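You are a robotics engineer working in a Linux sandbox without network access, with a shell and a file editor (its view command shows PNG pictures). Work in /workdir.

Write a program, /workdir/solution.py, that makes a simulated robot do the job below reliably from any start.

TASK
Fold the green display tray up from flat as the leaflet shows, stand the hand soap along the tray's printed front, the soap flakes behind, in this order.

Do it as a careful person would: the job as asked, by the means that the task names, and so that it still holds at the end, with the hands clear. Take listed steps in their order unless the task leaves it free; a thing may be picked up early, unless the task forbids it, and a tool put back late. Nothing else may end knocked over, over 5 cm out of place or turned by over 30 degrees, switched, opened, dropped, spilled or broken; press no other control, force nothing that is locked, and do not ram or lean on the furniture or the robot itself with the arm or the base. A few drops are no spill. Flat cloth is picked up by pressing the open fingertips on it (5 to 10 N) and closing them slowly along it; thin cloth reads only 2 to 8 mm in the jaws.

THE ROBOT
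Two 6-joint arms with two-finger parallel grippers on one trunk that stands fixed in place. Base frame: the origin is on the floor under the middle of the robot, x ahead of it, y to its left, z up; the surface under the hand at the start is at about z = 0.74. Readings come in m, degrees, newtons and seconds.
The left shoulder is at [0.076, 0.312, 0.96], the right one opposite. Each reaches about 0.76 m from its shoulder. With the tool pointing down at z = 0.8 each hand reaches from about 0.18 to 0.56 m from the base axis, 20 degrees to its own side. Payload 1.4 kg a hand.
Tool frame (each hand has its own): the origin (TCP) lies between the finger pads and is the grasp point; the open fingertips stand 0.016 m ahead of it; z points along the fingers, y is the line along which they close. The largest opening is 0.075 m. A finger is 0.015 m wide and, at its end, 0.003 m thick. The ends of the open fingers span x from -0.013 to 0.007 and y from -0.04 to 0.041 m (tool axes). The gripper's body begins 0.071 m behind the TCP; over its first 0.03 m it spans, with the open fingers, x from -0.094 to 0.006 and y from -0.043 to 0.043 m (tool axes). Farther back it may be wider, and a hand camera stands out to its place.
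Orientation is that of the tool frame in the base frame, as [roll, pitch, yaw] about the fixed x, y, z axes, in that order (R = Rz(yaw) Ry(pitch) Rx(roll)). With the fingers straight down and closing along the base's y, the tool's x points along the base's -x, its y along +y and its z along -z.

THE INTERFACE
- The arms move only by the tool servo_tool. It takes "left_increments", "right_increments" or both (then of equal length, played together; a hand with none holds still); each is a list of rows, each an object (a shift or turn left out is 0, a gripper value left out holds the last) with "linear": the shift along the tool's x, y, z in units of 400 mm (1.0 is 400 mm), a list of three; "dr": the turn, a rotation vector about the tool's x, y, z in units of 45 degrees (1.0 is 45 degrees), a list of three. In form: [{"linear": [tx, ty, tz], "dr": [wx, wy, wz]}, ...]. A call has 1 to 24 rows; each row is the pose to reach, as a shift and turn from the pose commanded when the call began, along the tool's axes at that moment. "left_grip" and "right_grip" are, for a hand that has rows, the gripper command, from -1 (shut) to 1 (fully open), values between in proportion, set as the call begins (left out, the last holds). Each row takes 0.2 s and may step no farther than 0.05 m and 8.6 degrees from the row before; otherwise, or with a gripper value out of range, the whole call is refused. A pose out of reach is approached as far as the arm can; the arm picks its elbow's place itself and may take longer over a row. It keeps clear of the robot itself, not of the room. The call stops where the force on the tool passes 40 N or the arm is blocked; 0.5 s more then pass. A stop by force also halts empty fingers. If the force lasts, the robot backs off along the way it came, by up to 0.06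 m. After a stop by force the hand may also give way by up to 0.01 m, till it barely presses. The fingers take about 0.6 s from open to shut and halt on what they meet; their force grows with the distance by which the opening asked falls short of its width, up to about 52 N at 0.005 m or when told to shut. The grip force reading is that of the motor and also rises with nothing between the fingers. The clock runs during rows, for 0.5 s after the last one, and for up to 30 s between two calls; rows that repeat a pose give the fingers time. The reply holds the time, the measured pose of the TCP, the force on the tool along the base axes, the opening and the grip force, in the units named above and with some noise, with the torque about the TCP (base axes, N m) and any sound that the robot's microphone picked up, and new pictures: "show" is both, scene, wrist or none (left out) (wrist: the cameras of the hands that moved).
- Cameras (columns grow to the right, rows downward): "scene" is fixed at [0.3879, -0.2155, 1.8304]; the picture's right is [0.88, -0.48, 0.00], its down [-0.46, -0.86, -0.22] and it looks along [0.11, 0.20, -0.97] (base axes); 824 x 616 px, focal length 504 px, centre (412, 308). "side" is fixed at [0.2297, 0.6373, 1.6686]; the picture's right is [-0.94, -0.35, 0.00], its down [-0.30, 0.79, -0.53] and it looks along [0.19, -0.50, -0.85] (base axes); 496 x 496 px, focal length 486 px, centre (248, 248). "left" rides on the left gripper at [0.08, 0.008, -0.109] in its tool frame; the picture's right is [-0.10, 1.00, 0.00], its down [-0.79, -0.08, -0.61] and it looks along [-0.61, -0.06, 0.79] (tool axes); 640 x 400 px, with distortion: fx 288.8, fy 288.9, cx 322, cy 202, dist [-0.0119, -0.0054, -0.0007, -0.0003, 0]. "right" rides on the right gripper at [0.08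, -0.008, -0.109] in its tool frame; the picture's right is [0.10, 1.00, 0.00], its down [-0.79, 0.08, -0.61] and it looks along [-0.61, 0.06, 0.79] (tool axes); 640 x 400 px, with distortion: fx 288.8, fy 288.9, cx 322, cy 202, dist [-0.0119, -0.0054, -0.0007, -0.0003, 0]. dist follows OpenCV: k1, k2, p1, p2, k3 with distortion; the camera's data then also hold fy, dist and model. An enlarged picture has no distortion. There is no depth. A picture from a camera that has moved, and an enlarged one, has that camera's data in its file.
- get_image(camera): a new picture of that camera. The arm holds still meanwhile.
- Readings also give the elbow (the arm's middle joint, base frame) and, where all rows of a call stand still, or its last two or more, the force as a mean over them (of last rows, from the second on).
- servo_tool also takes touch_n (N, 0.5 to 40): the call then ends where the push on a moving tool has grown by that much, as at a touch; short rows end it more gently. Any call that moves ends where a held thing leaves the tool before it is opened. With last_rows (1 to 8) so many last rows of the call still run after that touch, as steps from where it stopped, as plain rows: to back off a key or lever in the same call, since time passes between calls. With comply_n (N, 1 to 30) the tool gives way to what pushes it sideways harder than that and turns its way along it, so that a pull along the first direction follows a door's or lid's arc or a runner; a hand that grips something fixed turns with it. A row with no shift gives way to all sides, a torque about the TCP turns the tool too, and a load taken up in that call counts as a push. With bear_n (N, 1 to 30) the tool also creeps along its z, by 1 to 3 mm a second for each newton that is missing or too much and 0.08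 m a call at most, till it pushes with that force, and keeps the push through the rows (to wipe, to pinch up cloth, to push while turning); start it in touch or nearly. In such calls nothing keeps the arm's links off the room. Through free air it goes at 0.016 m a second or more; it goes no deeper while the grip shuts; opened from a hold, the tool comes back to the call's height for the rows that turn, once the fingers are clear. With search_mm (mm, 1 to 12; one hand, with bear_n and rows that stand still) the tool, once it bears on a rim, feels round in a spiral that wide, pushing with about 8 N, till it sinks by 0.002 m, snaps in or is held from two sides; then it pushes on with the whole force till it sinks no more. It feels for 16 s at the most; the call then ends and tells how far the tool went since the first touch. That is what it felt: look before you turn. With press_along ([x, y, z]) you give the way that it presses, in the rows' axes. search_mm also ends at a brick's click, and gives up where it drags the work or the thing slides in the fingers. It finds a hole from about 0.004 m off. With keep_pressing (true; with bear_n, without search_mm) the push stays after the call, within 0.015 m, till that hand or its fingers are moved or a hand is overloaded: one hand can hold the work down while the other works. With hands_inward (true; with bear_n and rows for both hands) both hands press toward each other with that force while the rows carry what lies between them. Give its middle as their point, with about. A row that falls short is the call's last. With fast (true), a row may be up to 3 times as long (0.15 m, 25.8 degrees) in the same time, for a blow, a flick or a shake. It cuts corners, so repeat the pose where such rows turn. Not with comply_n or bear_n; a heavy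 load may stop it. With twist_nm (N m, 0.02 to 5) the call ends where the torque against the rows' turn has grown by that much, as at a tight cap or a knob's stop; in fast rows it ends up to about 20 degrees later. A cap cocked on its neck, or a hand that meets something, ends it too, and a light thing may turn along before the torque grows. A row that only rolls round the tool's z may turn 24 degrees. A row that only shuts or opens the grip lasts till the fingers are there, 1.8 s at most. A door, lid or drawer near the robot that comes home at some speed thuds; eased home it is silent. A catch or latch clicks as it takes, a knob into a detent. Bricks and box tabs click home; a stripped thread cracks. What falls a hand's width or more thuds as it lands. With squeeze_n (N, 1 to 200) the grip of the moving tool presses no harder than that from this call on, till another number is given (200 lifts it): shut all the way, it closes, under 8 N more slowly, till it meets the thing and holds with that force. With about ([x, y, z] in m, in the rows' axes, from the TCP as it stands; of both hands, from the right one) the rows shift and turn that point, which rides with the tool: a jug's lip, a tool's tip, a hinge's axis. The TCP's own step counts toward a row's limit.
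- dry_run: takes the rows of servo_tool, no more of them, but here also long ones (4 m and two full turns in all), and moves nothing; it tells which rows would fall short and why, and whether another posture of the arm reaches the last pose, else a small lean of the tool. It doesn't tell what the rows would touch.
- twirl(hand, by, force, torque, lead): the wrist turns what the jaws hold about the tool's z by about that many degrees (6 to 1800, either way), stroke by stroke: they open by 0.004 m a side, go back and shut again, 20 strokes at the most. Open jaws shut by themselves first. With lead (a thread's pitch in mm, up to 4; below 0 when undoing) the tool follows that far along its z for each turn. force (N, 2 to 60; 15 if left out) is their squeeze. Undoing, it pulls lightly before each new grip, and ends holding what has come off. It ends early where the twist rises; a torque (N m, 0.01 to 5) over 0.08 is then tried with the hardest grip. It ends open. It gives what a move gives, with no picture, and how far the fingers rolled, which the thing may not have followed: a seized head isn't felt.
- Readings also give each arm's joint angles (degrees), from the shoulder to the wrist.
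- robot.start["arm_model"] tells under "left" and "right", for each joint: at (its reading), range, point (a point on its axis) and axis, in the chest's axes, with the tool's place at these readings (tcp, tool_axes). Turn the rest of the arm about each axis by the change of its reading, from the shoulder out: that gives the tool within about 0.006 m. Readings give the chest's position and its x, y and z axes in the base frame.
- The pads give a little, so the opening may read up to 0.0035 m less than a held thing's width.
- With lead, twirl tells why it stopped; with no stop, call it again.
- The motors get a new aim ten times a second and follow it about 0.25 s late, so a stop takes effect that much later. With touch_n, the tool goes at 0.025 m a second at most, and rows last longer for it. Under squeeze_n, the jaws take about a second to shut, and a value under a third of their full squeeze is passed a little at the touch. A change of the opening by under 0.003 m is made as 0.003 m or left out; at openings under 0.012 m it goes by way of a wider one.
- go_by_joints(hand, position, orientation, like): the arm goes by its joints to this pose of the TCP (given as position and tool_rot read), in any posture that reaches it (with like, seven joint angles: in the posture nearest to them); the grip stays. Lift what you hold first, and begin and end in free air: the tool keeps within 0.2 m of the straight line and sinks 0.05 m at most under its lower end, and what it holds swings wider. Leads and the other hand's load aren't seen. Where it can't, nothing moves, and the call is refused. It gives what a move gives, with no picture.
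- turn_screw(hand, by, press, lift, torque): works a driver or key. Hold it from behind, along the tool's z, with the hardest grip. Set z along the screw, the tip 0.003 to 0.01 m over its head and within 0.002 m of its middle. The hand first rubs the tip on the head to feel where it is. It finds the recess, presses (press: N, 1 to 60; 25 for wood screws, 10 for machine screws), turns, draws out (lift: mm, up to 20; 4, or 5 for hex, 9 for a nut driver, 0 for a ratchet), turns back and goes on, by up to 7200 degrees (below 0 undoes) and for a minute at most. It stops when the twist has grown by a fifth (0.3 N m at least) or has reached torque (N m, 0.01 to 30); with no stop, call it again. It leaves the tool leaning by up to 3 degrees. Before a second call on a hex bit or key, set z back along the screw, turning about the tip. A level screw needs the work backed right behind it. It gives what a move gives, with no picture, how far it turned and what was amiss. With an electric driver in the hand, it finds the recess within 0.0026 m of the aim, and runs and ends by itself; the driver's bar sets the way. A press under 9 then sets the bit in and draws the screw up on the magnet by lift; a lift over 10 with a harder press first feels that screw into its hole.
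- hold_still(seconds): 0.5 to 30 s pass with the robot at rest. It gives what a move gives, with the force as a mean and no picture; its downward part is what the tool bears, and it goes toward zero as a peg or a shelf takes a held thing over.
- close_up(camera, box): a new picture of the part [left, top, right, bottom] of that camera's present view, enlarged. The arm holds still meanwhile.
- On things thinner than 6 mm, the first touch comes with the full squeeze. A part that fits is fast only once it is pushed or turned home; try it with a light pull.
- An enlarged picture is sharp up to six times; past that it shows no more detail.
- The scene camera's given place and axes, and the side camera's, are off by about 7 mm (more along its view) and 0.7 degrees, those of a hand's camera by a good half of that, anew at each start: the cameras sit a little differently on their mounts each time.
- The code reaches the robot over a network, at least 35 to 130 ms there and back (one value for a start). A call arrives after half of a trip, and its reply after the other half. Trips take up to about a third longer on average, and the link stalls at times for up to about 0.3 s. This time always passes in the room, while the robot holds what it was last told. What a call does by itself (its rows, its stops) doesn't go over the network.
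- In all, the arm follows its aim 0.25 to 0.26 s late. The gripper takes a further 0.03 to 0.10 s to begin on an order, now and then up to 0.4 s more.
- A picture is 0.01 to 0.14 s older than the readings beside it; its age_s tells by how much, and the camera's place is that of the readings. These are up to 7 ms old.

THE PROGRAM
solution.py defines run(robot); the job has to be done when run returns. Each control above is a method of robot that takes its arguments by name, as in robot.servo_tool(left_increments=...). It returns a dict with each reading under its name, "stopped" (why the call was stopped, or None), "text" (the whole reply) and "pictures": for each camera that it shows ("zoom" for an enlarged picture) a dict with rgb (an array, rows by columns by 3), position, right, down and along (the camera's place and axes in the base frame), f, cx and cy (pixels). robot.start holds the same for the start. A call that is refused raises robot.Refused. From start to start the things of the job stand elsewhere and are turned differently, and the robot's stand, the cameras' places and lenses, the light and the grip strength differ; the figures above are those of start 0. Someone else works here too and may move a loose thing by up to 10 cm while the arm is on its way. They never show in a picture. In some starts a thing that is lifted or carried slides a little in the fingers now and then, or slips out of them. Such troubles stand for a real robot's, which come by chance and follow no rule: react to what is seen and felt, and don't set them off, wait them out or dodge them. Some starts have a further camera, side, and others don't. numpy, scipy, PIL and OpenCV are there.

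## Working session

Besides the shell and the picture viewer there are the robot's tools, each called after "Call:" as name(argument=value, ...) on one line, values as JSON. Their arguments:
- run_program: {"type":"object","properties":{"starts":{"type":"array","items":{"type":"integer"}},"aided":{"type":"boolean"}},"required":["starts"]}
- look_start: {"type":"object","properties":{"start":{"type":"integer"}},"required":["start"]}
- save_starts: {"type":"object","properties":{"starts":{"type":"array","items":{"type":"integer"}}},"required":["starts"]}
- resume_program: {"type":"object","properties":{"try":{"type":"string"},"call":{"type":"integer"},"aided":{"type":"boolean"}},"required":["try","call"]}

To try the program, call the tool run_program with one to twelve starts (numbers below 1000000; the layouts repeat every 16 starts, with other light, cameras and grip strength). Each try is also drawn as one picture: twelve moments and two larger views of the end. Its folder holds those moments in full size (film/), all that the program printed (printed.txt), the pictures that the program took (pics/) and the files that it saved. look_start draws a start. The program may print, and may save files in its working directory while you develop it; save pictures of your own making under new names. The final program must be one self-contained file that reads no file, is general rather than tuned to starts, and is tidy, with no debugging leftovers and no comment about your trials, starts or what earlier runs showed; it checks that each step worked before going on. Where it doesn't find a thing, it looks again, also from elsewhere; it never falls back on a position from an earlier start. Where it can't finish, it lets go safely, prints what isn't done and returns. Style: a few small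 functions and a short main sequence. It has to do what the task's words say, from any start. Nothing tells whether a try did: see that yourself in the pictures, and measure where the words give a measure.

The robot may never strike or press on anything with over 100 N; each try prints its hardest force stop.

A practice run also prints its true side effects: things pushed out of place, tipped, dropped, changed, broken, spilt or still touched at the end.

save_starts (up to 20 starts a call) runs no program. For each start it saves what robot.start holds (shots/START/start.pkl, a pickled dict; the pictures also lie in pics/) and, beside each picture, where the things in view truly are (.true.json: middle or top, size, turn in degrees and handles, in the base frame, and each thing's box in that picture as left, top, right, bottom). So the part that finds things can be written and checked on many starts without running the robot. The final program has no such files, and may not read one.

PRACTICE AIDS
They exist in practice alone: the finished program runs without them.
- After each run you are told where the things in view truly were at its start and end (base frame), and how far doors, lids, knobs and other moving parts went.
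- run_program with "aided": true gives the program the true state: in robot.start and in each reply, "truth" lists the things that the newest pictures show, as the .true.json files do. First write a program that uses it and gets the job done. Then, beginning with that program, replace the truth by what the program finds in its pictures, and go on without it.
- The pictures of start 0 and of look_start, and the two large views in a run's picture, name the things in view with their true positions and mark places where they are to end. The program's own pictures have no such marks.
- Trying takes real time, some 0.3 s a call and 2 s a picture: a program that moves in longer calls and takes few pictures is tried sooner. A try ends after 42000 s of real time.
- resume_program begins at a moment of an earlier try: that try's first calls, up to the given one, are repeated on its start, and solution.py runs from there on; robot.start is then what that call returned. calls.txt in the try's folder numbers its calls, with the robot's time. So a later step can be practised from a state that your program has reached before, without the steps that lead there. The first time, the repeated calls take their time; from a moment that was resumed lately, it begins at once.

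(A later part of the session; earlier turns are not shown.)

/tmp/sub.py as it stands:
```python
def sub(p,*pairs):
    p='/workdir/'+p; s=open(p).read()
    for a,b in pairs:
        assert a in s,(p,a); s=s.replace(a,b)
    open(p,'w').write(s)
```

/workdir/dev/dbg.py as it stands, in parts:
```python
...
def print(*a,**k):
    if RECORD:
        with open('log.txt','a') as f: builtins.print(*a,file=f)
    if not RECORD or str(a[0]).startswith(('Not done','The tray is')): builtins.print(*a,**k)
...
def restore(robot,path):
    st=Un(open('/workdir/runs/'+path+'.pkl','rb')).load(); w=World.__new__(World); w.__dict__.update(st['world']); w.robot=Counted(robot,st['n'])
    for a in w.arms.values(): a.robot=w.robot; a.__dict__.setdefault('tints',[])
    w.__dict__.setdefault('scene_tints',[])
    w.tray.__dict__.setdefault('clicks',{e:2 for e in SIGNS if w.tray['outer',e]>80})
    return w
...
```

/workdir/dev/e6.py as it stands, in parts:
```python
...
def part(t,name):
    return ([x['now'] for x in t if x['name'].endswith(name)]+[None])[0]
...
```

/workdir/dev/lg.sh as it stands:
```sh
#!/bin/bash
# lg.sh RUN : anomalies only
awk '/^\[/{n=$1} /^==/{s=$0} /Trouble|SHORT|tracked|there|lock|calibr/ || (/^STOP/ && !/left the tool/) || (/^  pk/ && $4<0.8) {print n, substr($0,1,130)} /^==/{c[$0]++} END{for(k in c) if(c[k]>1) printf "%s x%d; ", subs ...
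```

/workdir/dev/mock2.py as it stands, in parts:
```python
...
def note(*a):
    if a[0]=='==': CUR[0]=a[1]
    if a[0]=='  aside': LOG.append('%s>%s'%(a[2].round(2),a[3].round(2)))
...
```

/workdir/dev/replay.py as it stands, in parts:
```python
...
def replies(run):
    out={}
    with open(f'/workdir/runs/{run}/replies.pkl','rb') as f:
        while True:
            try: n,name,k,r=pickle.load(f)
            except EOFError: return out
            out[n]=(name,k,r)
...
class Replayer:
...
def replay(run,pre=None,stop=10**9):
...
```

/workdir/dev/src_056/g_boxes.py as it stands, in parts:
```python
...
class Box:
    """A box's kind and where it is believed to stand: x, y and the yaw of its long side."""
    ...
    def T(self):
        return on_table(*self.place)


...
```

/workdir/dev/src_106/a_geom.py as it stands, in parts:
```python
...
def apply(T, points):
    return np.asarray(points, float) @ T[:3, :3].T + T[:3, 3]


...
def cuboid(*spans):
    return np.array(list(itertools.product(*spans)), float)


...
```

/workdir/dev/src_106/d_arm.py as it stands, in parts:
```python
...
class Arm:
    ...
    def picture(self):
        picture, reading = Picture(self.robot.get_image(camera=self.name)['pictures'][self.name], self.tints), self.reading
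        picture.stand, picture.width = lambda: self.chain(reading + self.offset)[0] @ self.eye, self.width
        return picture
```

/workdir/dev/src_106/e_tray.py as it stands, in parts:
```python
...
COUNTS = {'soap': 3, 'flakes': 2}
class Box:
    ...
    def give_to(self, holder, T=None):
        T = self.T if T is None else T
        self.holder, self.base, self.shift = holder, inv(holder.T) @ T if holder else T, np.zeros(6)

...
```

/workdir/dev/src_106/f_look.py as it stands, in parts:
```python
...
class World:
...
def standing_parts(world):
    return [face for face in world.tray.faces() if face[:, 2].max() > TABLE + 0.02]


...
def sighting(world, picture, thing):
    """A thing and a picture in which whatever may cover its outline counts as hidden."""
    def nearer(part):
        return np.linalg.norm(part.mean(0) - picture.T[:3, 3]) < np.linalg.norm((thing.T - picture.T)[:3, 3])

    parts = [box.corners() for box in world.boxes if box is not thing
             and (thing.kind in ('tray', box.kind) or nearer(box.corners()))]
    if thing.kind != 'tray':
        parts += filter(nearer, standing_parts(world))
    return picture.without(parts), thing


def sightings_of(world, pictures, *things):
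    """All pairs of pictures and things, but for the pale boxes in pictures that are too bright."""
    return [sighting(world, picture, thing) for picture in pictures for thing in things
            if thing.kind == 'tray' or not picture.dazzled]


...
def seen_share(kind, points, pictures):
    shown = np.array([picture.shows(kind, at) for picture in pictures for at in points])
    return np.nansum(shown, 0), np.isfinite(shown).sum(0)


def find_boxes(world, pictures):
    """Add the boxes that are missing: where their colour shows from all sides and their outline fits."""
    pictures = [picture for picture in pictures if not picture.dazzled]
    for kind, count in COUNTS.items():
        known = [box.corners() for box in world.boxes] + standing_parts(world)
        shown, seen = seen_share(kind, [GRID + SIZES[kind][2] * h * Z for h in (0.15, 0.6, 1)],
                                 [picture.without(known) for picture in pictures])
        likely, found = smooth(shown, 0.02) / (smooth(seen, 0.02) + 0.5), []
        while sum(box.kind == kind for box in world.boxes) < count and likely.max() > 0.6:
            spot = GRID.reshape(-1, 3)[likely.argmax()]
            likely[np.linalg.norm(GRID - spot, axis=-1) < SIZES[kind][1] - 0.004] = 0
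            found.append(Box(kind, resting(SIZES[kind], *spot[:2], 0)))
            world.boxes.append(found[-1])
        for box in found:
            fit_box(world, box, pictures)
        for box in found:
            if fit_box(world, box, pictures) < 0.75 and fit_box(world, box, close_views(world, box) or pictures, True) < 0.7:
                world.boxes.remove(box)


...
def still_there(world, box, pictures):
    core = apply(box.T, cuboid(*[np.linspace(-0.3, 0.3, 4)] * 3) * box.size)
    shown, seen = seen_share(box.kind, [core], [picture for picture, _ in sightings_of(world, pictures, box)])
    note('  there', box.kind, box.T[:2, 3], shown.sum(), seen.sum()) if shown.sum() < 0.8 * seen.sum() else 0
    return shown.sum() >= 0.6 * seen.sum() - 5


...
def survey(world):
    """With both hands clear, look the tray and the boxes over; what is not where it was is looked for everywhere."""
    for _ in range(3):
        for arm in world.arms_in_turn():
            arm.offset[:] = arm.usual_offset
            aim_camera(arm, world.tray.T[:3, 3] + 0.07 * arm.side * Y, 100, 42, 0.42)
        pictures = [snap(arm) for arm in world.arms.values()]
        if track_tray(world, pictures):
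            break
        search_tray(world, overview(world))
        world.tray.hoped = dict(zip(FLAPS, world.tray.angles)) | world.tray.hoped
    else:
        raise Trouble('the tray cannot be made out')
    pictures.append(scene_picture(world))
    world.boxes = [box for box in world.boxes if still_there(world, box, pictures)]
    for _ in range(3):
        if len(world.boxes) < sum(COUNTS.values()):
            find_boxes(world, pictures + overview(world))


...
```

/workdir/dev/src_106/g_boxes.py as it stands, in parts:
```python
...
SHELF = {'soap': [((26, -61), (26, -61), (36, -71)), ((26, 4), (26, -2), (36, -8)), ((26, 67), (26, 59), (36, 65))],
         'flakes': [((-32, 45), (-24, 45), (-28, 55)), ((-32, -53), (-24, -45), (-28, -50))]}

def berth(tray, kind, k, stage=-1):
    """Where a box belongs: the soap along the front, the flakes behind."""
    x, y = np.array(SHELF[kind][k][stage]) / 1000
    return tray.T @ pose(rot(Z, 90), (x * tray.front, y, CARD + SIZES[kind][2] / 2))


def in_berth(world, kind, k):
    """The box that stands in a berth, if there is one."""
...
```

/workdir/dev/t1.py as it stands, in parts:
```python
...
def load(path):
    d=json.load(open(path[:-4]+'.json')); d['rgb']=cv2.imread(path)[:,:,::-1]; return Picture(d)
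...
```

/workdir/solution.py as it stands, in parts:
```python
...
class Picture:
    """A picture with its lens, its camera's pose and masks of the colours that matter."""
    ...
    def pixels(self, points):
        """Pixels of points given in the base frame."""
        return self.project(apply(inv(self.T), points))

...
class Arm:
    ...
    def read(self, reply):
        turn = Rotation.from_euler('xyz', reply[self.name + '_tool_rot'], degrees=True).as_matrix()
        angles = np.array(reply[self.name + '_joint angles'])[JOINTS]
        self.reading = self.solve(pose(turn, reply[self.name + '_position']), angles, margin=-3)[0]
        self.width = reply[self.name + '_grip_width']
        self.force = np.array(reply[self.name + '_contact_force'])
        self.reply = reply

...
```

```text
truly, parts that move: green display tray right inner wall turns from 90 (shut) to 0 (open) degrees: 0 at the start, -0.3 to 108.8 on the way, 85.7 at the end; green display tray right wall top turns from 90 (shut) to 0 (open) degrees: 0 at the start, -0.3 to 95.1 on the way, 93.5 at the end; green display tray left back ear turns from 90 (shut) to 0 (open) degrees: 0 at the start, -4.1 to 170.7 on the way, 89.5 at the end; green display tray right outer wall turns from 90 (shut) to 0 (open) degrees: 0 at the start, -0.1 to 89.9 on the way, 89.5 at the end; green display tray right front ear turns from 90 (shut) to 0 (open) degrees: 0 at the start, -5.7 to 172 on the way, 89.5 at the end; green display tray left outer wall turns from 90 (shut) to 0 (open) degrees: 0 at the start, -0.1 to 90.1 on the way, 89.5 at the end; green display tray back wall turns from 90 (shut) to 0 (open) degrees: 0 at the start, 0 to 137.7 on the way, 89.7 at the end; green display tray left wall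 top turns from 90 (shut) to 0 (open) degrees: 0 at the start, -0.5 to 98.1 on the way, 93.7 at the end
Not done: cut off by the development cap

start 157: the program ran to its end; ended at 2121 s after 936 calls; force stops 0; side effects: none; picture: runs/108_start157/film.png
truly, at the start (base frame, m): green display tray middle [0.462, 0.059, 0.741], turned -24.0 degrees; hand soap box middle [0.632, 0.325, 0.78], turned 54.0 degrees; hand soap box middle [0.399, 0.346, 0.78], turned -80.0 degrees; hand soap box middle [0.516, 0.289, 0.78], turned -154.0 degrees; soap flakes box middle [0.387, -0.252, 0.802], turned 140.0 degrees; soap flakes box middle [0.71, -0.388, 0.802], turned 78.0 degrees; green display tray front wall middle [0.426, -0.022, 0.741], turned to 0.0 degrees (shut 90.0, open 0.0); green display tray left front ear middle [0.306, 0.034, 0.741], turned to 0.0 degrees (shut 90.0, open 0.0); green display tray left outer wall middle [0.339, 0.114, 0.741], turned to 0.0 degrees (shut 90.0, open 0.0); green display tray right front ear middle [0.547, -0.075, 0.741], turned to 0.0 degrees (shut 90.0, open 0.0); green display tray left wall top middle [0.311, 0.126, 0.741], turned to -0.0 degrees (shut 90.0, open 0.0); green display tray left inner wall middle [0.285, 0.138, 0.741], turned to -0.0 degrees (shut 90.0, open 0.0); green display tray right outer wall middle [0.585, 0.003, 0.741], turned to 0.0 degrees (shut 90.0, open 0.0); green display tray left back ear middle [0.377, 0.192, 0.741], turned to 0.0 degrees (shut 90.0, open 0.0); green display tray back wall middle [0.498, 0.139, 0.741], turned to 0.0 degrees (shut 90.0, open 0.0); green display tray right wall top middle [0.612, -0.009, 0.741], turned to 0.0 degrees (shut 90.0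, open 0.0)
truly, at the end (base frame, m): green display tray middle [0.384, 0.003, 0.741], turned -90.0 degrees; hand soap box middle [0.352, -0.063, 0.783], turned -90.0 degrees; hand soap box middle [0.351, 0.0, 0.783], turned 90.0 degrees; hand soap box middle [0.351, 0.07, 0.783], turned 90.0 degrees; soap flakes box middle [0.415, 0.051, 0.805], turned -90.0 degrees; soap flakes box middle [0.413, -0.049, 0.805], turned 90.0 degrees; green display tray right wall top middle [0.385, -0.103, 0.795], turned to 88.1 degrees (shut 90.0, open 0.0); green display tray left wall top middle [0.384, 0.108, 0.795], turned to 87.9 degrees (shut 90.0, open 0.0); green display tray right front ear middle [0.35, -0.103, 0.766], turned to 89.5 degrees (shut 90.0, open 0.0); green display tray right outer wall middle [0.385, -0.106, 0.768], turned to 89.5 degrees (shut 90.0, open 0.0); green display tray left outer wall middle [0.384, 0.111, 0.768], turned to 89.5 degrees (shut 90.0, open 0.0); green display tray left front ear middle [0.35, 0.108, 0.766], turned to 89.5 degrees (shut 90.0, open 0.0); green display tray right inner wall middle [0.385, -0.099, 0.769], turned to 91.1 degrees (shut 90.0, open 0.0); green display tray left inner wall middle [0.384, 0.104, 0.769], turned to 91.3 degrees (shut 90.0, open 0.0); green display tray right back ear middle [0.419, -0.102, 0.767], turned to 89.5 degrees (shut 90.0, open 0.0); green display tray left back ear middle [0.418, 0.108, 0.767], turned to 89.5 degrees (shut 90.0, open 0.0)
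truly, parts that move: green display tray front wall turns from 90 (shut) to 0 (open) degrees: 0 at the start, 0 to 138.3 on the way, 90.4 at the end; green display tray left front ear turns from 90 (shut) to 0 (open) degrees: 0 at the start, -5.1 to 172 on the way, 89.5 at the end; green display tray left outer wall turns from 90 (shut) to 0 (open) degrees: 0 at the start, -0.1 to 90.5 on the way, 89.5 at the end; green display tray right front ear turns from 90 (shut) to 0 (open) degrees: 0 at the start, -5.1 to 169 on the way, 89.5 at the end; green display tray left wall top turns from 90 (shut) to 0 (open) degrees: -0 at the start, -0.4 to 89.4 on the way, 87.9 at the end; green display tray left inner wall turns from 90 (shut) to 0 (open) degrees: -0 at the start, -0.1 to 128.3 on the way, 91.3 at the end; green display tray right outer wall turns from 90 (shut) to 0 (open) degrees: 0 at the start, -0.1 to 90.5 on the way, 89.5 at the end; green display tray left back ear turns from 90 (shut) to 0 (open) degrees: 0 at the start, -6.7 to 172 on the way, 89.5 at the end
The tray is folded and filled.
```

```bash
cd /workdir && rm -rf runs/*/pics; for s in 154 142 149 157 143 145; do echo "== $s"; dev/lg.sh 108_start$s | grep -v "there\|tracked" | cut -c1-200; done; du -sh runs
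```

```text
== 154
 calibrated 0.98 [ 1.   0.9 -0.7 -1.7  1.5  1.4] [-0.6  0.1  0.4 -1.6  0.3 -0.3]
[55]   pk 112 l 0.61 tip 1,1,0 s 1,-4,0,0,0,0
[262] STOP stopped in row 13 (left hand): the force on the tool passed its limit at 40 N (the readings are from after the
[262] Trouble: stopped in row 13 (left hand): the force on the tool passed its limit at 40 N (the readings are from after the stop); the
[446]   lock 16 12.2 2
[550]   lock 16 9.0 2
[833]   pk 867 l 0.20 tip 0,0,0 f 0,0,0,0,0,0
[833] Trouble: the flakes is not where it was
[871] Trouble: no more soap can be found and taken
[944] Trouble: no more soap can be found and taken
[1016] Trouble: no more soap can be found and taken
[1088] Trouble: no more soap can be found and taken
[1160] Trouble: no more soap can be found and taken
[1232] Trouble: no more soap can be found and taken
raise the long walls x9; roll the right end over x2; stand flakes box 1 in the tray x2; press the right end home x2; press the left end home x2; roll the left end over x2; stand soap box 2 in the tray
== 142
 calibrated 0.98 [ 0.2  1.1  0.2  3.2  1.6 -0.5] [-0.   0.9  0.5  3.2  0.  -0.7]
[44]   pk 55 l 0.00 tip 0,0,0 s 0,0,0,0,0,0
[44] Trouble: the soap is not where it was
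[59]   pk 136 l 0.48 tip 0,0,0 s 0,0,0,0,0,0
[59] Trouble: the soap is not where it was
[620] SHORT right ["arm can: row 1 (row 1: the arm can't take that pose from this posture; short by 0.0 m and 5.0 degrees)"]
[620] Trouble: the right arm fell short of a pose
[670]   lock 16 11.4 2
[774]   lock 16 9.8 2
raise the long walls x16; roll the right end over x2; press the left end home x2; roll the left end over x4; fold the left ears in x2; 
== 149
 calibrated 0.98 [ 0.3  0.2  0.8  2.2  1.8 -1.2] [-0.1  0.5  0.6  1.8 -1.5  1.1]
[123] Trouble: a wall was not gripped
[375] SHORT right ["arm can: row 1 (row 1: the arm can't take that pose from this posture; short by 0.0 m and 3.0 degrees)"]
[375] Trouble: the right arm fell short of a pose
[428]   lock 16 12.2 2
[531]   lock 16 12.2 2
[733] Trouble: a box caught on the way into the tray
[767] Trouble: a box caught on the way into the tray
[800] Trouble: a box caught on the way into the tray
[881] STOP stopped in row 1 (right hand): the force on the tool passed its limit at 40 N (the readings are from after the
[881] Trouble: stopped in row 1 (right hand): the force on the tool passed its limit at 40 N (the readings are from after the stop); the
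[917]   pk 927 r 0.49 tip 0,0,0 f 0,0,0,0,0,0
[917] Trouble: the flakes is not where it was
raise the long walls x10; roll the right end over x2; stand flakes box 1 in the tray x4; stand soap box 1 in the tray x2; press the right end home x2; press the left end home x2; stand flakes box 2 in
== 157
 calibrated 0.99 [ 1.2  0.2  0.2 -0.8  0.4 -1.3] [-0.4  0.1  0.9  1.4  0.9  0.3]
[426] SHORT right ["arm can: row 1 (row 1: the arm can't take that pose from this posture; short by 0.0 m and 4.0 degrees)"]
[426] Trouble: the right arm fell short of a pose
[474]   lock 16 12.2 2
[598]   lock 16 9.8 2
raise the long walls x9; roll the right end over x3; stand soap box 1 in the tray x2; press the right end home x2; press the left end home x2; stand flakes box 2 in the tray x2; roll the left end over
== 143
 calibrated 0.99 [-0.3  0.8  0.2  2.7 -0.2 -3.7] [ 1.4  0.3 -0.1  0.6  1.3  0. ]
[271] STOP stopped in row 8 (left hand): the force on the tool passed its limit at 40 N (the readings are from after the 
[271] Trouble: stopped in row 8 (left hand): the force on the tool passed its limit at 40 N (the readings are from after the stop); the 
[473]   lock 16 8.2 2
[592]   lock 16 9.0 2
[671]   pk 689 l 0.76 tip 0,0,0 s 4,-1,2,1,-1,0
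[806]   pk 838 r 0.78 tip -1,-2,-1 T 0,0,0 f 3,1,5,-1,1,0
raise the long walls x12; roll the right end over x2; stand soap box 1 in the tray x2; press the left end home x2; roll the left end over x2; fold the left ears in x2; 
== 145
 calibrated 0.83 [ 1.2  0.7 -0.3 -1.9  1.7  4.2] [ 0.9  0.1  0.5 -1.8  2.4 -1.6]
[120] STOP stopped in row 21 (right hand): the force on the tool passed its limit at 40 N (the readings are from after th
[120] Trouble: stopped in row 21 (right hand): the force on the tool passed its limit at 40 N (the readings are from after the stop); th
[450]   lock 16 10.6 2
[556]   lock 16 12.2 2
raise the long walls x11; roll the right end over x2; press the right end home x2; press the left end home x2; roll the left end over x2; fold the left ears in x2; 
1.3G	runs
```

```bash
cd /workdir && awk '/^\[833\]/{p=1} p' runs/108_start154/log.txt | sed -E 's/ [EWOTI][+-]+[0-9]+\/[0-9]+//g' | head -42 | cut -c1-190; echo; awk '/^\[698\]|^\[69[0-9]\]|^\[70[0-9]\]/{p=1} p' runs/108_start149/log.txt | sed -E 's/ [EWOTI][+-]+[0-9]+\/[0-9]+//g' | cut -c1-200 | head -70
```

```text
[833] 1977s 0.387,-0.006,-1 err 9,-5,0.2 s[ 8.5 -4.8  0.   0.2] s[ 8.6 -5.   0.   0.2] s[ 9.5 -5.2  0.   0.2] f[ 8.7 -5.1  0.5  0.2]
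== stand flakes box 1 in the tray
  pk 867 l 0.20 tip 0,0,0 f 0,0,0,0,0,0
Trouble: the flakes is not where it was
  tracked [0.86]
  there soap [ 0.4201 -0.0119] 3.9101562 43
  box flakes [0.3618 0.0652] 0.28 False
  box flakes [0.3599 0.0509] 0.47 False
  lying [0.82 0.8  0.7 ]
  box flakes [0.3738 0.0435] 0.82 True
[871] 2104s 0.386,-0.004,-1 err 8,-3,-0.3 s[ 7.7 -4.1  0.  -0.3] s[ 9.7 -4.3  0.  -0.3] f[ 7.9 -3.7  0.5 -0.3]
== stand soap box 2 in the tray
Trouble: no more soap can be found and taken
  tracked [0.88]
  there flakes [0.3738 0.0435] 19.53125 45
  box flakes [0.3619 0.0666] 0.30 False
  box flakes [0.3604 0.0539] 0.50 False
  lying [0.85 0.8  0.7 ]
  box flakes [0.373  0.0436] 0.85 True
[944] 2222s 0.386,-0.005,-1 err 8,-4,-0.0 s[ 7.6 -4.5  0.  -0. ] s[ 8.9 -4.7  0.  -0. ] f[ 7.8 -4.4  0.5 -0. ]
== stand soap box 2 in the tray
Trouble: no more soap can be found and taken
  tracked [0.86]
  there flakes [0.373  0.0436] 18.822266 45
  box flakes [0.362  0.0663] 0.30 False
  box flakes [0.3603 0.0544] 0.46 False
  lying [0.82 0.76 0.7 ]
  box flakes [0.3735 0.0437] 0.82 True
[1016] 2338s 0.385,-0.005,-1 err 7,-4,-0.1 s[ 7.2 -4.7  0.  -0.1] s[ 8.6 -4.9  0.  -0.1] f[ 7.4 -4.6  0.5 -0.1]
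== stand soap box 2 in the tray
Trouble: no more soap can be found and taken
  there flakes [0.3735 0.0437] 19.625 45
  box flakes [0.3621 0.0657] 0.30 False
  box flakes [0.3602 0.0576] 0.36 False
  lying [0.85 0.83 0.7 ]
  box flakes [0.3739 0.0442] 0.85 True
[1088] 2459s 0.386,-0.005,-1 err 8,-4,-0.0 s[ 7.4 -4.8  0.  -0. ] s[ 8.8 -5.   0.  -0. ] f[ 7.6 -4.7  0.5 -0. ]
== stand soap box 2 in the tray
Trouble: no more soap can be found and taken
  tracked [0.88]
  there flakes [0.3739 0.0442] 19.52539 45
  box flakes [0.3617 0.0668] 0.27 False

[698] 1700s 0.392,-0.002,3 err -11,3,-0.1 s[-11.2   1.7   0.   -0.1] s[-17.4  -1.1   0.    1.9]
== stand soap box 3 in the tray
  pk 708 l 1.00 tip 0,-1,1 s -2,-1,0,0,0,0
  grip 90 0 0 0.0519
  pk 719 l 0.97 tip 0,1,-1 T -1,1,0 s 0,0,0,0,1,0
  lag [-0.7 -1.7  0.4]
  lag [-1.5  1.3 -1. ]
  pk 726 l 0.97 tip 0,3,0 T -1,0,0 s 0,0,-1,0,0,0
  lag [-0.4  0.8  0.3]
  lag [-1.2  0.5  1. ]
[733] 1771s 0.392,-0.002,3 err -11,3,0.1 s[-11.1   5.2   0.   -0.9] s[-10.9   1.6   0.    0.1] s[-17.3  -0.3   0.    1.1]
== stand flakes box 1 in the tray
  pk 743 r 1.00 tip 3,0,2 f -4,-5,0,0,0,-1
  grip 90 30 0 0.055
  pk 754 r 0.99 tip -1,-1,-1 T 0,0,0 f 1,-1,3,1,0,-1
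  lag [-4.9  2.6 15.6]
Trouble: a box caught on the way into the tray
  pk 760 r 0.97 tip 0,0,0 f 4,1,5,-1,2,0
[767] 1837s 0.391,-0.002,3 err -12,3,0.2 s[-12.4   4.6   0.   -0.8] s[-12.    1.    0.    0.2] s[-18.5  -0.9   0.    1.2]
== stand flakes box 1 in the tray
  pk 776 r 0.97 tip 4,1,3 f 2,-3,0,0,0,-1
  grip 90 30 0 0.055
  pk 787 r 1.00 tip 0,-2,0 T 0,2,0 f 0,0,0,0,0,-1
  lag [-1.5 -0.5 16.6]
Trouble: a box caught on the way into the tray
  pk 793 r 0.93 tip 0,0,0 f 1,0,-1,0,2,1
[800] 1914s 0.391,-0.002,3 err -12,3,0.2 s[-12.2   4.4   0.   -0.8] s[-11.9   0.8   0.    0.2] s[-19.3  -1.1   0.    2.2]
== stand flakes box 1 in the tray
  pk 809 r 1.00 tip 4,1,3 f 4,-1,0,0,0,0
  grip 90 30 0 0.055
  pk 818 r 0.99 tip 0,-2,0 T 0,2,0 f 1,1,2,-1,0,-1
  lag [-1.9 -0.9 16.7]
Trouble: a box caught on the way into the tray
  pk 824 r 0.90 tip 0,0,0 f 1,-1,-1,0,2,1
[831] 1980s 0.391,-0.002,3 err -12,3,0.1 s[-12.2   4.6   0.   -0.9] s[-12.    0.9   0.    0.1] s[-18.4  -0.9   0.    2.1]
== stand flakes box 1 in the tray
  pk 840 r 1.00 tip 4,1,3 f 4,-2,0,0,0,0
  grip 90 30 0 0.055
  pk 848 r 0.94 tip -1,-2,0 T 1,1,0 f 0,0,0,0,0,0
  lag [ 0.4 -1.  -2.6]
  lag [ 2.4 -1.1 -0.1]
  pk 858 r 0.94 tip 0,-2,0 T 0,1,0 f 0,0,0,0,0,0
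  lag [ 1.3 -0.5  3.2]
  lag [ 1.   0.5 -0.4]
[868] 2058s 0.392,-0.004,3 err -11,1,-0.2 s[-10.8   3.    0.   -1.2] s[-11.3  -0.6   0.   -0.2] s[-16.4  -2.5   0.    0.8] f[-13.2   3.2   0.5   0.8]
== stand flakes box 2 in the tray
  pk 877 r 0.98 tip 2,1,4 f 4,1,0,0,0,-1
  box flakes [ 0.6875 -0.1213] 0.79 False
  box flakes [ 0.6874 -0.1215] 0.81 False
[881] 2119s 0.393,-0.004,3 err -10,1,-0.1 s[-10.5   3.1   0.   -1.1] s[-10.7  -0.5   0.   -0.1] s[-15.8  -2.4   0.    0.9] f[-12.8   3.4   0.5   0.9]
== stand flakes box 2 in the tray
  pk 910 r 1.00 tip 1,0,2 f 6,4,0,0,0,1
STOP stopped in row 1 (right hand): the force on the tool passed its limit at 40 N (the readings are from after the
Trouble: stopped in row 1 (right hand): the force on the tool passed its limit at 40 N (the readings are from after the stop); the commanded pose is now the measured one
[917] 2145s 0.392,-0.004,3 err -11,1,0.0 s[-11.2   3.3   0.   -1. ] s[-11.2  -0.4   0.    0. ] s[-16.5  -2.2   0.    1. ] f[-13.5   3.7   0.5   1. ]
== stand flakes box 2 in the tray
  pk 927 r 0.49 tip 0,0,0 f 0,0,0,0,0,0
Trouble: the flakes is not where it was
  box flakes [ 0.6738 -0.1164] 0.80 False
  box flakes [ 0.6739 -0.1167] 0.82 False
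[931] 2204s 0.392,-0.003,3 err -11,2,0.1 s[-11.1   3.6   0.   -0.9] s[-10.9  -0.    0.    0.1] s[-16.3  -1.9   0.    1.1] f[-13.4   4.1   0.5   1.1]
== stand flakes box 2 in the tray
  pk 960 r 0.84 tip 1,0,2 f 5,3,0,0,0,0
  grip 90 55 0 0.055
  pk 971 r 0.99 tip 1,0,1 T 0,2,0 f -4,1,-4,-1,-1,-1
  lag [ 0.4  0.3 -1. ]
  lag [ 1.7 -1.2  7.5]
  pk 979 r 0.92 tip 1,0,0 T 0,0,0 f 0,0,0,0,0,0
  lag [ 1.4 -1.6 -0.1]
  lag [-0.   0.3 -1.4]
```

```bash
cd /workdir && awk '/^\[7[0-9][0-9]\]/{p=1} p' runs/108_start154/log.txt | sed -E 's/ [EWOTI][+-]+[0-9]+\/[0-9]+//g' | awk '/^\[871\]/{exit} {print}' | tail -32 | cut -c1-190; python3 - <<'E'
import pickle
f=open('/workdir/runs/108_start154/replies.pkl','rb')
while True:
    try: n,name,k,r=pickle.load(f)
    except EOFError: break
    if 825<=n<=872 and name=='get_image':
        t=r['truth']; t=t['things'] if isinstance(t,dict) else t
        print(n,k['camera'],[(x['name'][:6],[round(c*1000) for c in x['centre']]) for x in t if x['name'].endswith('box')])
E
```

```text
  lag [-2.4 -0.2 -6.4]
  lag [ -4.6  -2.8 -10. ]
  pk 778 r 1.00 tip -1,0,0 T 1,0,0 f 0,0,0,0,0,0
  lag [-0.2 -0.9 -1.4]
  lag [-1.  -1.  -5.2]
  tracked [0.82]
  there flakes [0.36   0.0481] 80.11719 102
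[788] 1838s 0.387,-0.005,-1 err 9,-4,0.3 s[ 8.5 -4.5  0.   0.3] s[ 8.7 -4.6  0.   0.3] s[ 9.3 -4.9  0.   0.3] f[8.  4.1 0.5 1.3]
== stand flakes box 2 in the tray
  pk 798 r 1.00 tip 2,1,0 f -3,1,0,0,0,-1
  grip 90 15 0 0.0549
  pk 809 r 0.99 tip 0,-1,0 T 0,1,0 f -4,0,-1,0,1,0
  lag [-3.6  0.5 -7.7]
  lag [-6.5 -1.6 -6.4]
  pk 820 r 1.00 tip 0,-1,0 T 0,1,0 f 0,0,0,0,1,0
  lag [-4.8 -2.5 -0.1]
  lag [-2.6 -1.  -6. ]
  there flakes [0.3602 0.0479] 20.375 43
  box flakes [0.3586 0.0297] 0.36 False
  box flakes [0.3604 0.0408] 0.42 False
  lying [0.77 0.71 0.7 ]
  box flakes [0.3734 0.0434] 0.77 True
[833] 1977s 0.387,-0.006,-1 err 9,-5,0.2 s[ 8.5 -4.8  0.   0.2] s[ 8.6 -5.   0.   0.2] s[ 9.5 -5.2  0.   0.2] f[ 8.7 -5.1  0.5  0.2]
== stand flakes box 1 in the tray
  pk 867 l 0.20 tip 0,0,0 f 0,0,0,0,0,0
Trouble: the flakes is not where it was
  tracked [0.86]
  there soap [ 0.4201 -0.0119] 3.9101562 43
  box flakes [0.3618 0.0652] 0.28 False
  box flakes [0.3599 0.0509] 0.47 False
  lying [0.82 0.8  0.7 ]
  box flakes [0.3738 0.0435] 0.82 True
836 left [('hand s', [412, 63, 783]), ('hand s', [411, -70, 783]), ('hand s', [412, -8, 783]), ('soap f', [350, -49, 805]), ('soap f', [352, 46, 805])]
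837 right [('hand s', [412, 63, 783]), ('hand s', [411, -70, 783]), ('hand s', [412, -8, 783]), ('soap f', [350, -49, 805]), ('soap f', [352, 46, 805])]
838 scene [('hand s', [412, 63, 783]), ('hand s', [411, -70, 783]), ('hand s', [412, -8, 783]), ('soap f', [350, -49, 805]), ('soap f', [352, 46, 805])]
843 scene [('hand s', [412, 63, 783]), ('hand s', [411, -70, 783]), ('hand s', [412, -8, 783]), ('soap f', [350, -49, 805]), ('soap f', [352, 46, 805])]
846 left [('hand s', [412, 63, 783]), ('hand s', [411, -70, 783]), ('hand s', [412, -8, 783]), ('soap f', [350, -49, 805]), ('soap f', [352, 46, 805])]
848 left [('hand s', [412, 63, 783]), ('hand s', [411, -70, 783]), ('hand s', [412, -8, 783]), ('soap f', [350, -49, 805]), ('soap f', [352, 46, 805])]
850 left [('hand s', [412, 63, 783]), ('hand s', [411, -70, 783]), ('hand s', [412, -8, 783]), ('soap f', [350, -49, 805]), ('soap f', [352, 46, 805])]
853 right [('hand s', [412, 63, 783]), ('hand s', [411, -70, 783]), ('hand s', [412, -8, 783]), ('soap f', [350, -49, 805]), ('soap f', [352, 46, 805])]
855 right [('hand s', [412, 63, 783]), ('hand s', [411, -70, 783]), ('hand s', [412, -8, 783]), ('soap f', [350, -49, 805]), ('soap f', [352, 46, 805])]
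857 right [('hand s', [412, 63, 783]), ('hand s', [411, -70, 783]), ('hand s', [412, -8, 783]), ('soap f', [350, -49, 805]), ('soap f', [352, 46, 805])]
862 left [('hand s', [412, 63, 783]), ('hand s', [411, -70, 783]), ('hand s', [412, -8, 783]), ('soap f', [350, -49, 805]), ('soap f', [352, 46, 805])]
864 left [('hand s', [412, 63, 783]), ('hand s', [411, -70, 783]), ('hand s', [412, -8, 783]), ('soap f', [350, -49, 805]), ('soap f', [352, 46, 805])]
867 left [('hand s', [412, 63, 783]), ('hand s', [411, -70, 783]), ('hand s', [412, -8, 783]), ('soap f', [350, -49, 805]), ('soap f', [352, 46, 805])]
```

```bash
cd /workdir && mkdir -p v && cat > /tmp/m.py <<'E'
import sys,pickle,numpy as np,cv2
src=open('solution.py').read(); exec(src)
RECORD=False
R={}
f=open('runs/108_start154/replies.pkl','rb')
while True:
    try: n,name,k,r=pickle.load(f)
    except EOFError: break
    if name=='get_image': R[n]=(k['camera'],r)
tints={'left':[],'right':[],'scene':[]}
rows=[]
for n in sorted(R):
    cam,r=R[n]; d=dict(r['pictures'][cam]); d['rgb']=cv2.imread('runs/108_start154/c%03d.png'%n)[...,::-1]
    if n>838: break
    p=Picture(d,tints[cam])
    if n>=836:
        im=np.ascontiguousarray(d['rgb'][...,::-1]); m=im//3; m[p.masks['flakes']]=(255,100,0); m[p.masks['soap']]=(0,160,255); m[p.masks['tray']]=(0,200,0); m[p.glare]=m[p.glare]//2+np.uint8([120,0,120])
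        if cam=='scene':
            c=p.pixels(np.array([[0.38,0,0.8]]))[0].astype(int); sl=np.s_[c[1]-60:c[1]+60,c[0]-80:c[0]+80]
        else:
            c=p.pixels(np.array([[0.38,0,0.8]]))[0].astype(int); sl=np.s_[max(c[1]-105,0):c[1]+105,c[0]-140:c[0]+140]
        rows.append(np.vstack([cv2.resize(x[sl],(400,300)) for x in (im,m)])); builtins.print(n,cam,p.dazzled,np.median(tints[cam],0))
cv2.imwrite('v/m154.png',np.hstack(rows))
E
python3 /tmp/m.py
```

```text
836 left True [1.0289 1.0389 0.9312]
837 right False [1.0179 1.0428 0.9383]
838 scene False [1.0504 1.0342 0.9148]
```

View /workdir/v/m154.png

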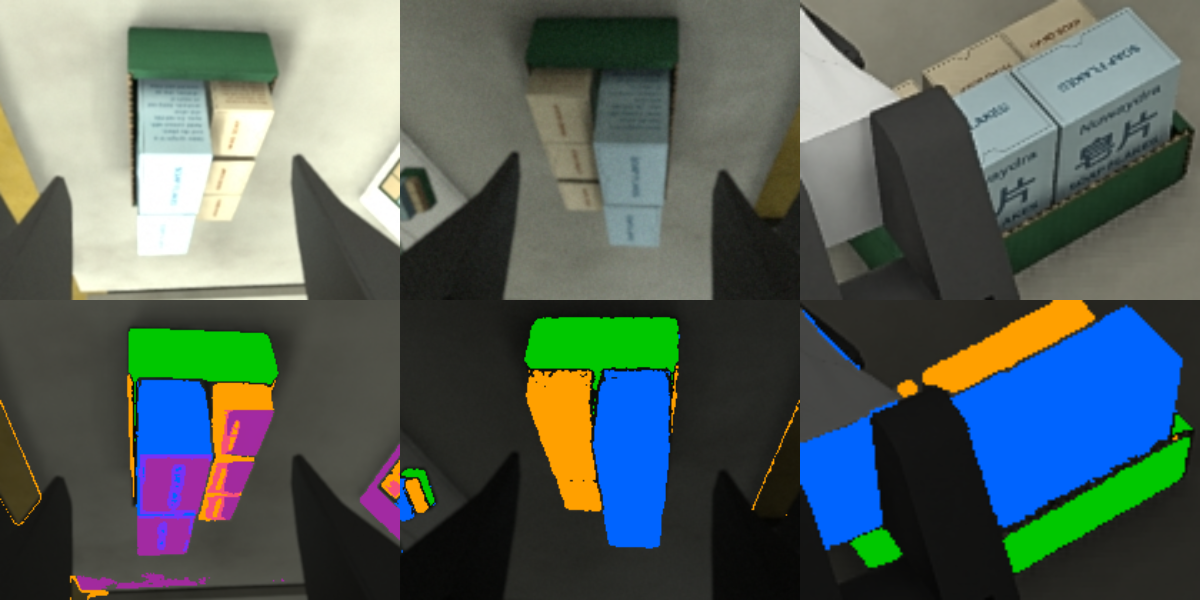

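```bash
cd /workdir && python3 dev/calls.py 108_start149 686 698 "tray,hand soap box" | sed -E 's/hsb:[4-7][0-9][0-9],[2-9][0-9][0-9][^ ]*//g' | cut -c1-170; echo; python3 dev/calls.py 108_start149 753 758 "tray,soap flakes box" | cut -c1-170; echo;  python3 dev/calls.py 108_start149 907 914 "soap flakes box" | cut -c1-190; grep -n "SHORT" -B3 runs/108_start157/log.txt | sed -E 's/ [EWOTI][+-]+[0-9]+\/[0-9]+//g' | cut -c1-100; python3 - <<'E'
import pickle
for run in ('157','149','142'):
    f=open('/workdir/runs/108_start%s/replies.pkl'%run,'rb'); prev=[]
    while True:
        try: n,name,k,r=pickle.load(f)
        except EOFError: break
        if isinstance(r,dict):
            prev.append((n,name,{a:(len(b) if isinstance(b,list) else round(b,2) if not isinstance(b,str) else b) for a,b in k.items()},r['right_joint angles'],r['right_contact_force']))
            if 'out of reach' in r['text']:
                for p in prev[-3:]: print(run,*p)
E
```

```text
686 l  r1 1570s 387,-11,883 w52 F-1,0,-4   t:415,-8,741/-91 hsb:390,-6,850/-91 hsb:381,-74,783/-91 
687 l  r1 1571s 386,-9,878 w52 F0,1,2   hsb:390,-4,847/-91 hsb:381,-74,783/-91 
688 l  r3 1572s 389,-16,877 w52 F-6,6,-3   hsb:394,-9,846/-90 hsb:381,-74,783/-91 
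689 l  r1 1573s 387,-16,876 w52 F-7,7,-2   hsb:392,-9,846/-90 hsb:381,-74,783/-91 
690 left hsb:392,-9,846/-90 hsb:381,-74,783/-91 
691 right hsb:392,-10,846/-90 hsb:381,-74,783/-91 
692 l  r3 1576s 384,-13,870 w52 F7,-6,-2   hsb:387,-8,838/-91 hsb:381,-74,783/-91 
693 l  r10 1578s 383,-13,817 w52 F-2,0,2   hsb:386,-7,787/-91 hsb:381,-74,783/-91 
694 l  r1 1579s 384,-13,818 w52 F-7,5,-2   hsb:388,-8,788/-91 hsb:381,-74,783/-91 
695 l  r5 1581s 378,-18,817 w52 F7,-4,-3   t:413,-7,741/-90 hsb:383,-10,784/-91 hsb:380,-74,783/-90 
696 l  r4 1582s 377,-18,814 w52 F2,-1,4   hsb:383,-10,784/-91 hsb:380,-74,783/-90 
697 l ze_n=200.00grip=0.81 r3 1583s 376,-18,809 w68 F-1,3,2   t:403,-5,741/-87 hsb:377,-9,783/-89 hsb:373,-74,783/-87 
698 l  r5 1585s 377,-18,870 w68 F1,0,-3   hsb:376,-9,783/-89 hsb:373,-74,783/-87 

753 l ze_n=200.00grip=1.00 r17 1701s 378,251,1036 w75 F5,0,2   t:403,-5,741/-87 sfb:428,36,900/-86 sfb:698,-195,802/97
754 right sfb:428,36,900/-86 sfb:698,-195,802/97
755 left sfb:428,36,900/-86 sfb:698,-195,802/97
756 r  r2 1703s 432,43,974 w55 F-10,-7,-7   sfb:432,40,911/-86 sfb:698,-195,802/97
757 r  r8 1705s 429,45,948 w55 F8,6,4   sfb:428,40,885/-86 sfb:698,-195,802/97
758 r  r24 1711s 463,-248,895 w55 F8,2,-2   sfb:465,-247,825/-170 sfb:698,-195,802/97

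907 l  r24 2039s 288,564,998 w75 F5,5,2   sfb:430,47,805/-88 sfb:699,-125,802/68
908 l  r17 2043s 151,621,981 w75 F2,7,2   sfb:430,47,805/-88 sfb:699,-125,802/68
909 r grip=1.00 r20 2048s 689,-132,911 w75 F15,0,0   sfb:430,47,805/-88 sfb:699,-125,802/68
910 right sfb:430,47,805/-88 sfb:699,-125,802/68
911 r  r3 2049s 699,-130,902 w75 F-6,0,1   sfb:430,47,805/-88 sfb:694,-123,802/67
912 r  r1 2050s 686,-132,867 w75 F-23,-3,-2   sfb:430,47,805/-88 sfb:688,-121,802/64
913 r  r1 2051s 678,-134,844 w75 F8,2,-1  stopped in row 1 (right hand): the force sfb:430,47,805/-88 sfb:687,-121,802/64
914 r ze_n=200.00grip=1.00 r3 2052s 680,-134,841 w75 F11,0,-1   sfb:430,47,805/-88 sfb:687,-121,802/64
86-STOP stopped in row 3 (right hand): the held thing left the tool; the commanded pose is now the m
87-  pinch [4. 5. 9.] 0.0172
88-STOP stopped in row 5 (right hand): the held thing left the tool; the commanded pose is now the m
89:SHORT right ["arm can: row 1 (row 1: the arm can't take that pose from this posture; short by 0.0Traceback (most recent call last):
  File "<stdin>", line 8, in <module>
KeyError: 'right_joint angles'
```

```bash
cd /workdir && python3 - <<'E'
import pickle
st=pickle.load(open('/workdir/runs/108_start157/start.pkl','rb')); print(st['arm_model']['right']['range'])
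for run in ('157','149','142'):
    f=open('/workdir/runs/108_start%s/replies.pkl'%run,'rb'); prev=[]
    while True:
        try: n,name,k,r=pickle.load(f)
        except EOFError: break
        if isinstance(r,dict) and 'right_joint angles' in r:
            inc=k.get('right_increments')
            prev.append((n,{a[:9]:(len(b) if isinstance(b,list) else round(b,2) if not isinstance(b,str) else b) for a,b in k.items()},inc and [round(x*45,1) for x in inc[-1]['dr']],r['right_joint angles'],(r['stopped'] or '')[14:60]))
            if 'out of reach' in r['text']:
                for p in prev[-4:]: print(run,*p)
E
```

```text
[[-148.0, 173.0], [-88.0, 118.0], [0.0, 0.0], [2.0, 175.0], [-88.0, 88.0], [2.0, 178.0], [-118.0, 118.0]]
157 466 {'left_incr': 3} None [60.8, 50.2, 0.0, 82.5, 23.7, 118.2, 52.8] 
157 467 {'right_gri': -0.67, 'right_inc': 5} [2.3, 2.1, -1.3] [60.9, 50.3, 0.0, 82.5, 23.6, 118.1, 52.9] 
157 468 {'left_incr': 5} None [60.9, 50.4, 0.0, 82.5, 23.4, 118.1, 52.9] 
157 469 {'right_gri': -0.55, 'right_inc': 2} [-0.0, -0.0, 0.0] [60.8, 50.3, 0.0, 82.5, 23.3, 118.2, 52.9] 
149 420 {'left_incr': 6} None [57.7, 52.7, 0.0, 77.5, 25.3, 120.3, 50.3] 
149 421 {'right_gri': -0.76, 'right_inc': 5} [1.6, 2.8, -0.4] [57.7, 52.8, 0.0, 77.6, 25.2, 120.1, 50.4] 
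149 422 {'left_incr': 3} None [57.7, 52.8, 0.0, 77.6, 25.1, 120.1, 50.4] 
149 423 {'right_gri': -0.55, 'right_inc': 2} [0.0, 0.0, 0.0] [57.7, 52.7, 0.0, 77.5, 25.2, 120.2, 50.2] 
142 662 {'left_incr': 6} None [60.8, 49.5, 0.0, 82.9, 22.0, 119.2, 55.5] 
142 663 {'right_gri': -0.7, 'right_inc': 5} [4.1, 1.4, -2.8] [60.7, 49.6, 0.0, 83.0, 22.0, 119.1, 55.3] 
142 664 {'left_incr': 3} None [60.7, 49.6, 0.0, 83.0, 22.0, 119.1, 55.2] 
142 665 {'right_gri': -0.55, 'right_inc': 2} [0.0, -0.0, -0.0] [60.8, 49.5, 0.0, 82.9, 21.9, 119.2, 55.3] 
```

```bash
cd /workdir && cat dev/replay.py; cat dev/pk.py | head -30; ls runs/108_start154/pre*.pkl | sed 's/.*pre//' | sort -n | tr '\n' ' '
```

```text
# usage: exec this, then w=replay('062_start9',141,stop=200)
exec(open('/workdir/dev/off.py').read())
RECORD=False
class Stop(Exception): pass
def replies(run):
    out={}
    with open(f'/workdir/runs/{run}/replies.pkl','rb') as f:
        while True:
            try: n,name,k,r=pickle.load(f)
            except EOFError: return out
            out[n]=(name,k,r)
def picture_data(run,n,R=None):
    r=(R or replies(run))[n][2]; p=dict(next(iter(r['pictures'].values()))); p['rgb']=cv2.imread(f'/workdir/runs/{run}/c%03d.png'%n)[...,::-1]; return p
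class Replayer:
    class Refused(Exception): pass
    def __init__(s,run,n,stop):
        s.run,s.n,s.stop,s.R=run,n,stop,replies(run); p=f'/workdir/runs/{run}/start.pkl'
        s.start=pickle.load(open(p,'rb')) if os.path.exists(p) else None
    def __getattr__(s,name):
        def call(**k):
            s.n+=1
            if s.n>s.stop or s.n not in s.R: raise Stop(s.n)
            nm,k0,r=s.R[s.n]
            if nm!=name: raise Stop(f'diverged at {s.n}: {name} for {nm}')
            if isinstance(r,str): raise s.Refused(r)
            r=dict(r)
            if r['pictures']: r['pictures']={c:picture_data(s.run,s.n,s.R) for c in r['pictures']}
            return r
        return call
def replay(run,pre=None,stop=10**9):
    global WORLD
    rb=Replayer(run,pre or 0,stop)
    try:
        if pre: WORLD=restore(rb,f'{run}/pre{pre}'); work(WORLD)
        else:
            WORLD=World(Counted(rb))
            for a in WORLD.arms.values(): a.get_in_step()
            any(attempt(WORLD,explore) for _ in range(4)); work(WORLD)
    except Stop as e: print('stop',e)
    return WORLD
def show(run,n,p,things,reach=3):
    return draw(p,dict(pic=picture_data(run,n)),things,reach)
# python3 dev/pk.py run pre call,call...   -> draws the peeks at these calls after the fit
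exec(open('/workdir/dev/replay.py').read())
run_,pre,calls=sys.argv[1],int(sys.argv[2]),eval('['+sys.argv[3]+']'); IMS=[]
_fit2=fit
def fit(sightings,unknowns,reaches):
    s=_fit2(sightings,unknowns,reaches)
    n=WORLD.robot.n
    if n in calls and len({id(p.levels) for p,t in sightings})==1:
        p=sightings[0][0]; IMS.append(show(run_,n,p,[t for _,t in sightings],5))
    return s
replay(run_,pre,max(calls)); sheet(IMS,2,1.0 if len(IMS)>1 else 2)
55.pkl 155.pkl 177.pkl 198.pkl 219.pkl 241.pkl 262.pkl 282.pkl 306.pkl 328.pkl 339.pkl 359.pkl 388.pkl 417.pkl 446.pkl 487.pkl 507.pkl 520.pkl 550.pkl 606.pkl 626.pkl 639.pkl 673.pkl 708.pkl 746.pkl 788.pkl 833.pkl 871.pkl 944.pkl 1016.pkl 1088.pkl 1160.pkl 1232.pkl 1304.pkl 
```

```bash
cd /workdir && python3 - <<'E'
import sys; sys.path.insert(0,'dev')
from sub import sub
sub('src/f_look.py',
('''    def nearer(part):
        return np.linalg.norm(part.mean(0) - picture.T[:3, 3]) < np.linalg.norm((thing.T - picture.T)[:3, 3])

''','''    def nearer(part):
        return np.linalg.norm(part.mean(0) - eye) < np.linalg.norm(middle - eye)

    def between(face):
        normal = np.cross(face[1] - face[0], face[2] - face[0])
        return (normal @ (eye - face[0])) * (normal @ (middle - face[0])) < 0

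    eye, middle = picture.T[:3, 3], thing.T[:3, 3]
'''),
("        parts += filter(nearer, standing_parts(world))\n","        parts += [face for face in standing_parts(world) if nearer(face) or between(face)]\n"),
('''def find_boxes(world, pictures):
    """Add the boxes that are missing: where their colour shows from all sides and their outline fits."""
    pictures = [picture for picture in pictures if not picture.dazzled]
    for kind, count in COUNTS.items():
''','''def is_missing(world, kind):
    return sum(box.kind == kind for box in world.boxes) < COUNTS[kind]


def showing(world, box, pictures, heights):
    """How often a box's colour shows at points in it (at shares of its height from its middle), and how often they are seen."""
    points = apply(box.T, cuboid(*[np.linspace(-0.3, 0.3, 4)] * 2, heights) * box.size)
    return np.sum(seen_share(box.kind, [points], [picture for picture, _ in sightings_of(world, pictures, box)]), -1)


def find_placed(world, pictures):
    """Add the missing boxes whose tops show where they belong in the tray, the taller ones first."""
    for kind in reversed(COUNTS):
        for k in range(COUNTS[kind]):
            box = Box(kind, berth(world.tray, kind, k))
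            shown, seen = showing(world, box, pictures, [0.5])
            note('  placed?', kind, k, round(shown), seen) if not in_berth(world, kind, k) else 0
            if is_missing(world, kind) and not in_berth(world, kind, k) and shown > 0.85 * seen + 2:
                box.give_to(world.tray)
                world.boxes.append(box)


def find_boxes(world, pictures):
    """Add the boxes that are missing: where their colour shows from all sides and their outline fits."""
    pictures = [picture for picture in pictures if not picture.dazzled]
    if len(world.tray.pressed) == 2:
        find_placed(world, pictures)
    for kind in COUNTS:
'''),
("while sum(box.kind == kind for box in world.boxes) < count and likely.max() > 0.6:","while is_missing(world, kind) and likely.max() > 0.6:"),
('''    core = apply(box.T, cuboid(*[np.linspace(-0.3, 0.3, 4)] * 3) * box.size)
    shown, seen = seen_share(box.kind, [core], [picture for picture, _ in sightings_of(world, pictures, box)])
    note('  there', box.kind, box.T[:2, 3], shown.sum(), seen.sum()) if shown.sum() < 0.8 * seen.sum() else 0
    return shown.sum() >= 0.6 * seen.sum() - 5
''','''    shown, seen = showing(world, box, pictures, np.linspace(-0.3, 0.3, 4))
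    note('  there', box.kind, box.T[:2, 3], round(shown), seen) if shown < 0.8 * seen else 0
    return shown >= 0.6 * seen - 5
'''),
("        if len(world.boxes) < sum(COUNTS.values()):","        if any(is_missing(world, kind) for kind in COUNTS):"))
sub('src/g_boxes.py',("'flakes': [((-32, 45), (-24, 45), (-28, 55)), ((-32, -53), (-24, -45), (-28, -50))]}","'flakes': [((-38, 45), (-24, 45), (-28, 55)), ((-35, -53), (-24, -45), (-28, -50))]}"))
E
./mk.sh; cat dev/off.py | head -8; cat > /tmp/t1.py <<'E'
exec(open('/workdir/dev/replay.py').read())
print('--- 833 with the new masks'); replay('108_start154',833,839)
print('--- lost boxes are found again'); 
for pre in (944,1016):
    w=replay('108_start154',pre,pre+34); print([(b.kind,b.T[:2,3].round(3),bool(b.holder)) for b in w.boxes])
print('--- all of them dropped from the list')
rb=Replayer('108_start154',944,944+31); w=WORLD=restore(rb,'108_start154/pre944'); w.boxes=[]
try: survey(w)
except Stop as e: print('stop',e)
print([(b.kind,b.T[:2,3].round(3),bool(b.holder)) for b in w.boxes])
print('--- empty berths stay empty')
replay('108_start149',917,921+30) if 0 else replay('108_start149',881,905)
E
python3 /tmp/t1.py 2>&1 | sed -E 's/ [EWOTI][+-]+[0-9]+\/[0-9]+//g' | cut -c1-260
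```

```text
import pickle,json,sys,time,glob,os
for f in sorted(glob.glob('/workdir/src/*.py')): exec(open(f).read())
exec(open('/workdir/dev/dbg.py').read())
RECORD=False
class Fake:
    def __init__(s,n): s.start=pickle.load(open(f'/workdir/shots/{n}/start.pkl','rb'))
def offarms(n=9):
    r=Fake(n); arms={h:Arm(r,SIDE[h]) for h in HANDS}
--- 833 with the new masks
  there flakes [0.3602 0.0479] 20 43.0
stop 840
--- lost boxes are found again
  tracked [0.88]
  there flakes [0.3738 0.0435] 20 45.0
  placed? flakes 0 37 43.0
  placed? soap 1 20 28.0
  box flakes [0.3616 0.0676] 0.29 False
  box flakes [0.36   0.0497] 0.83 False
Traceback (most recent call last):
  File "/tmp/t1.py", line 5, in <module>
    w=replay('108_start154',pre,pre+34); print([(b.kind,b.T[:2,3].round(3),bool(b.holder)) for b in w.boxes])
  File "<string>", line 34, in replay
  File "<string>", line 80, in work
  File "<string>", line 80, in <genexpr>
  File "<string>", line 116, in attempt
  File "<string>", line 63, in attempt
  File "<string>", line 86, in survey
  File "<string>", line 355, in survey
  File "<string>", line 107, in overview
  File "<string>", line 60, in scene_picture
KeyError: 'scene'
```

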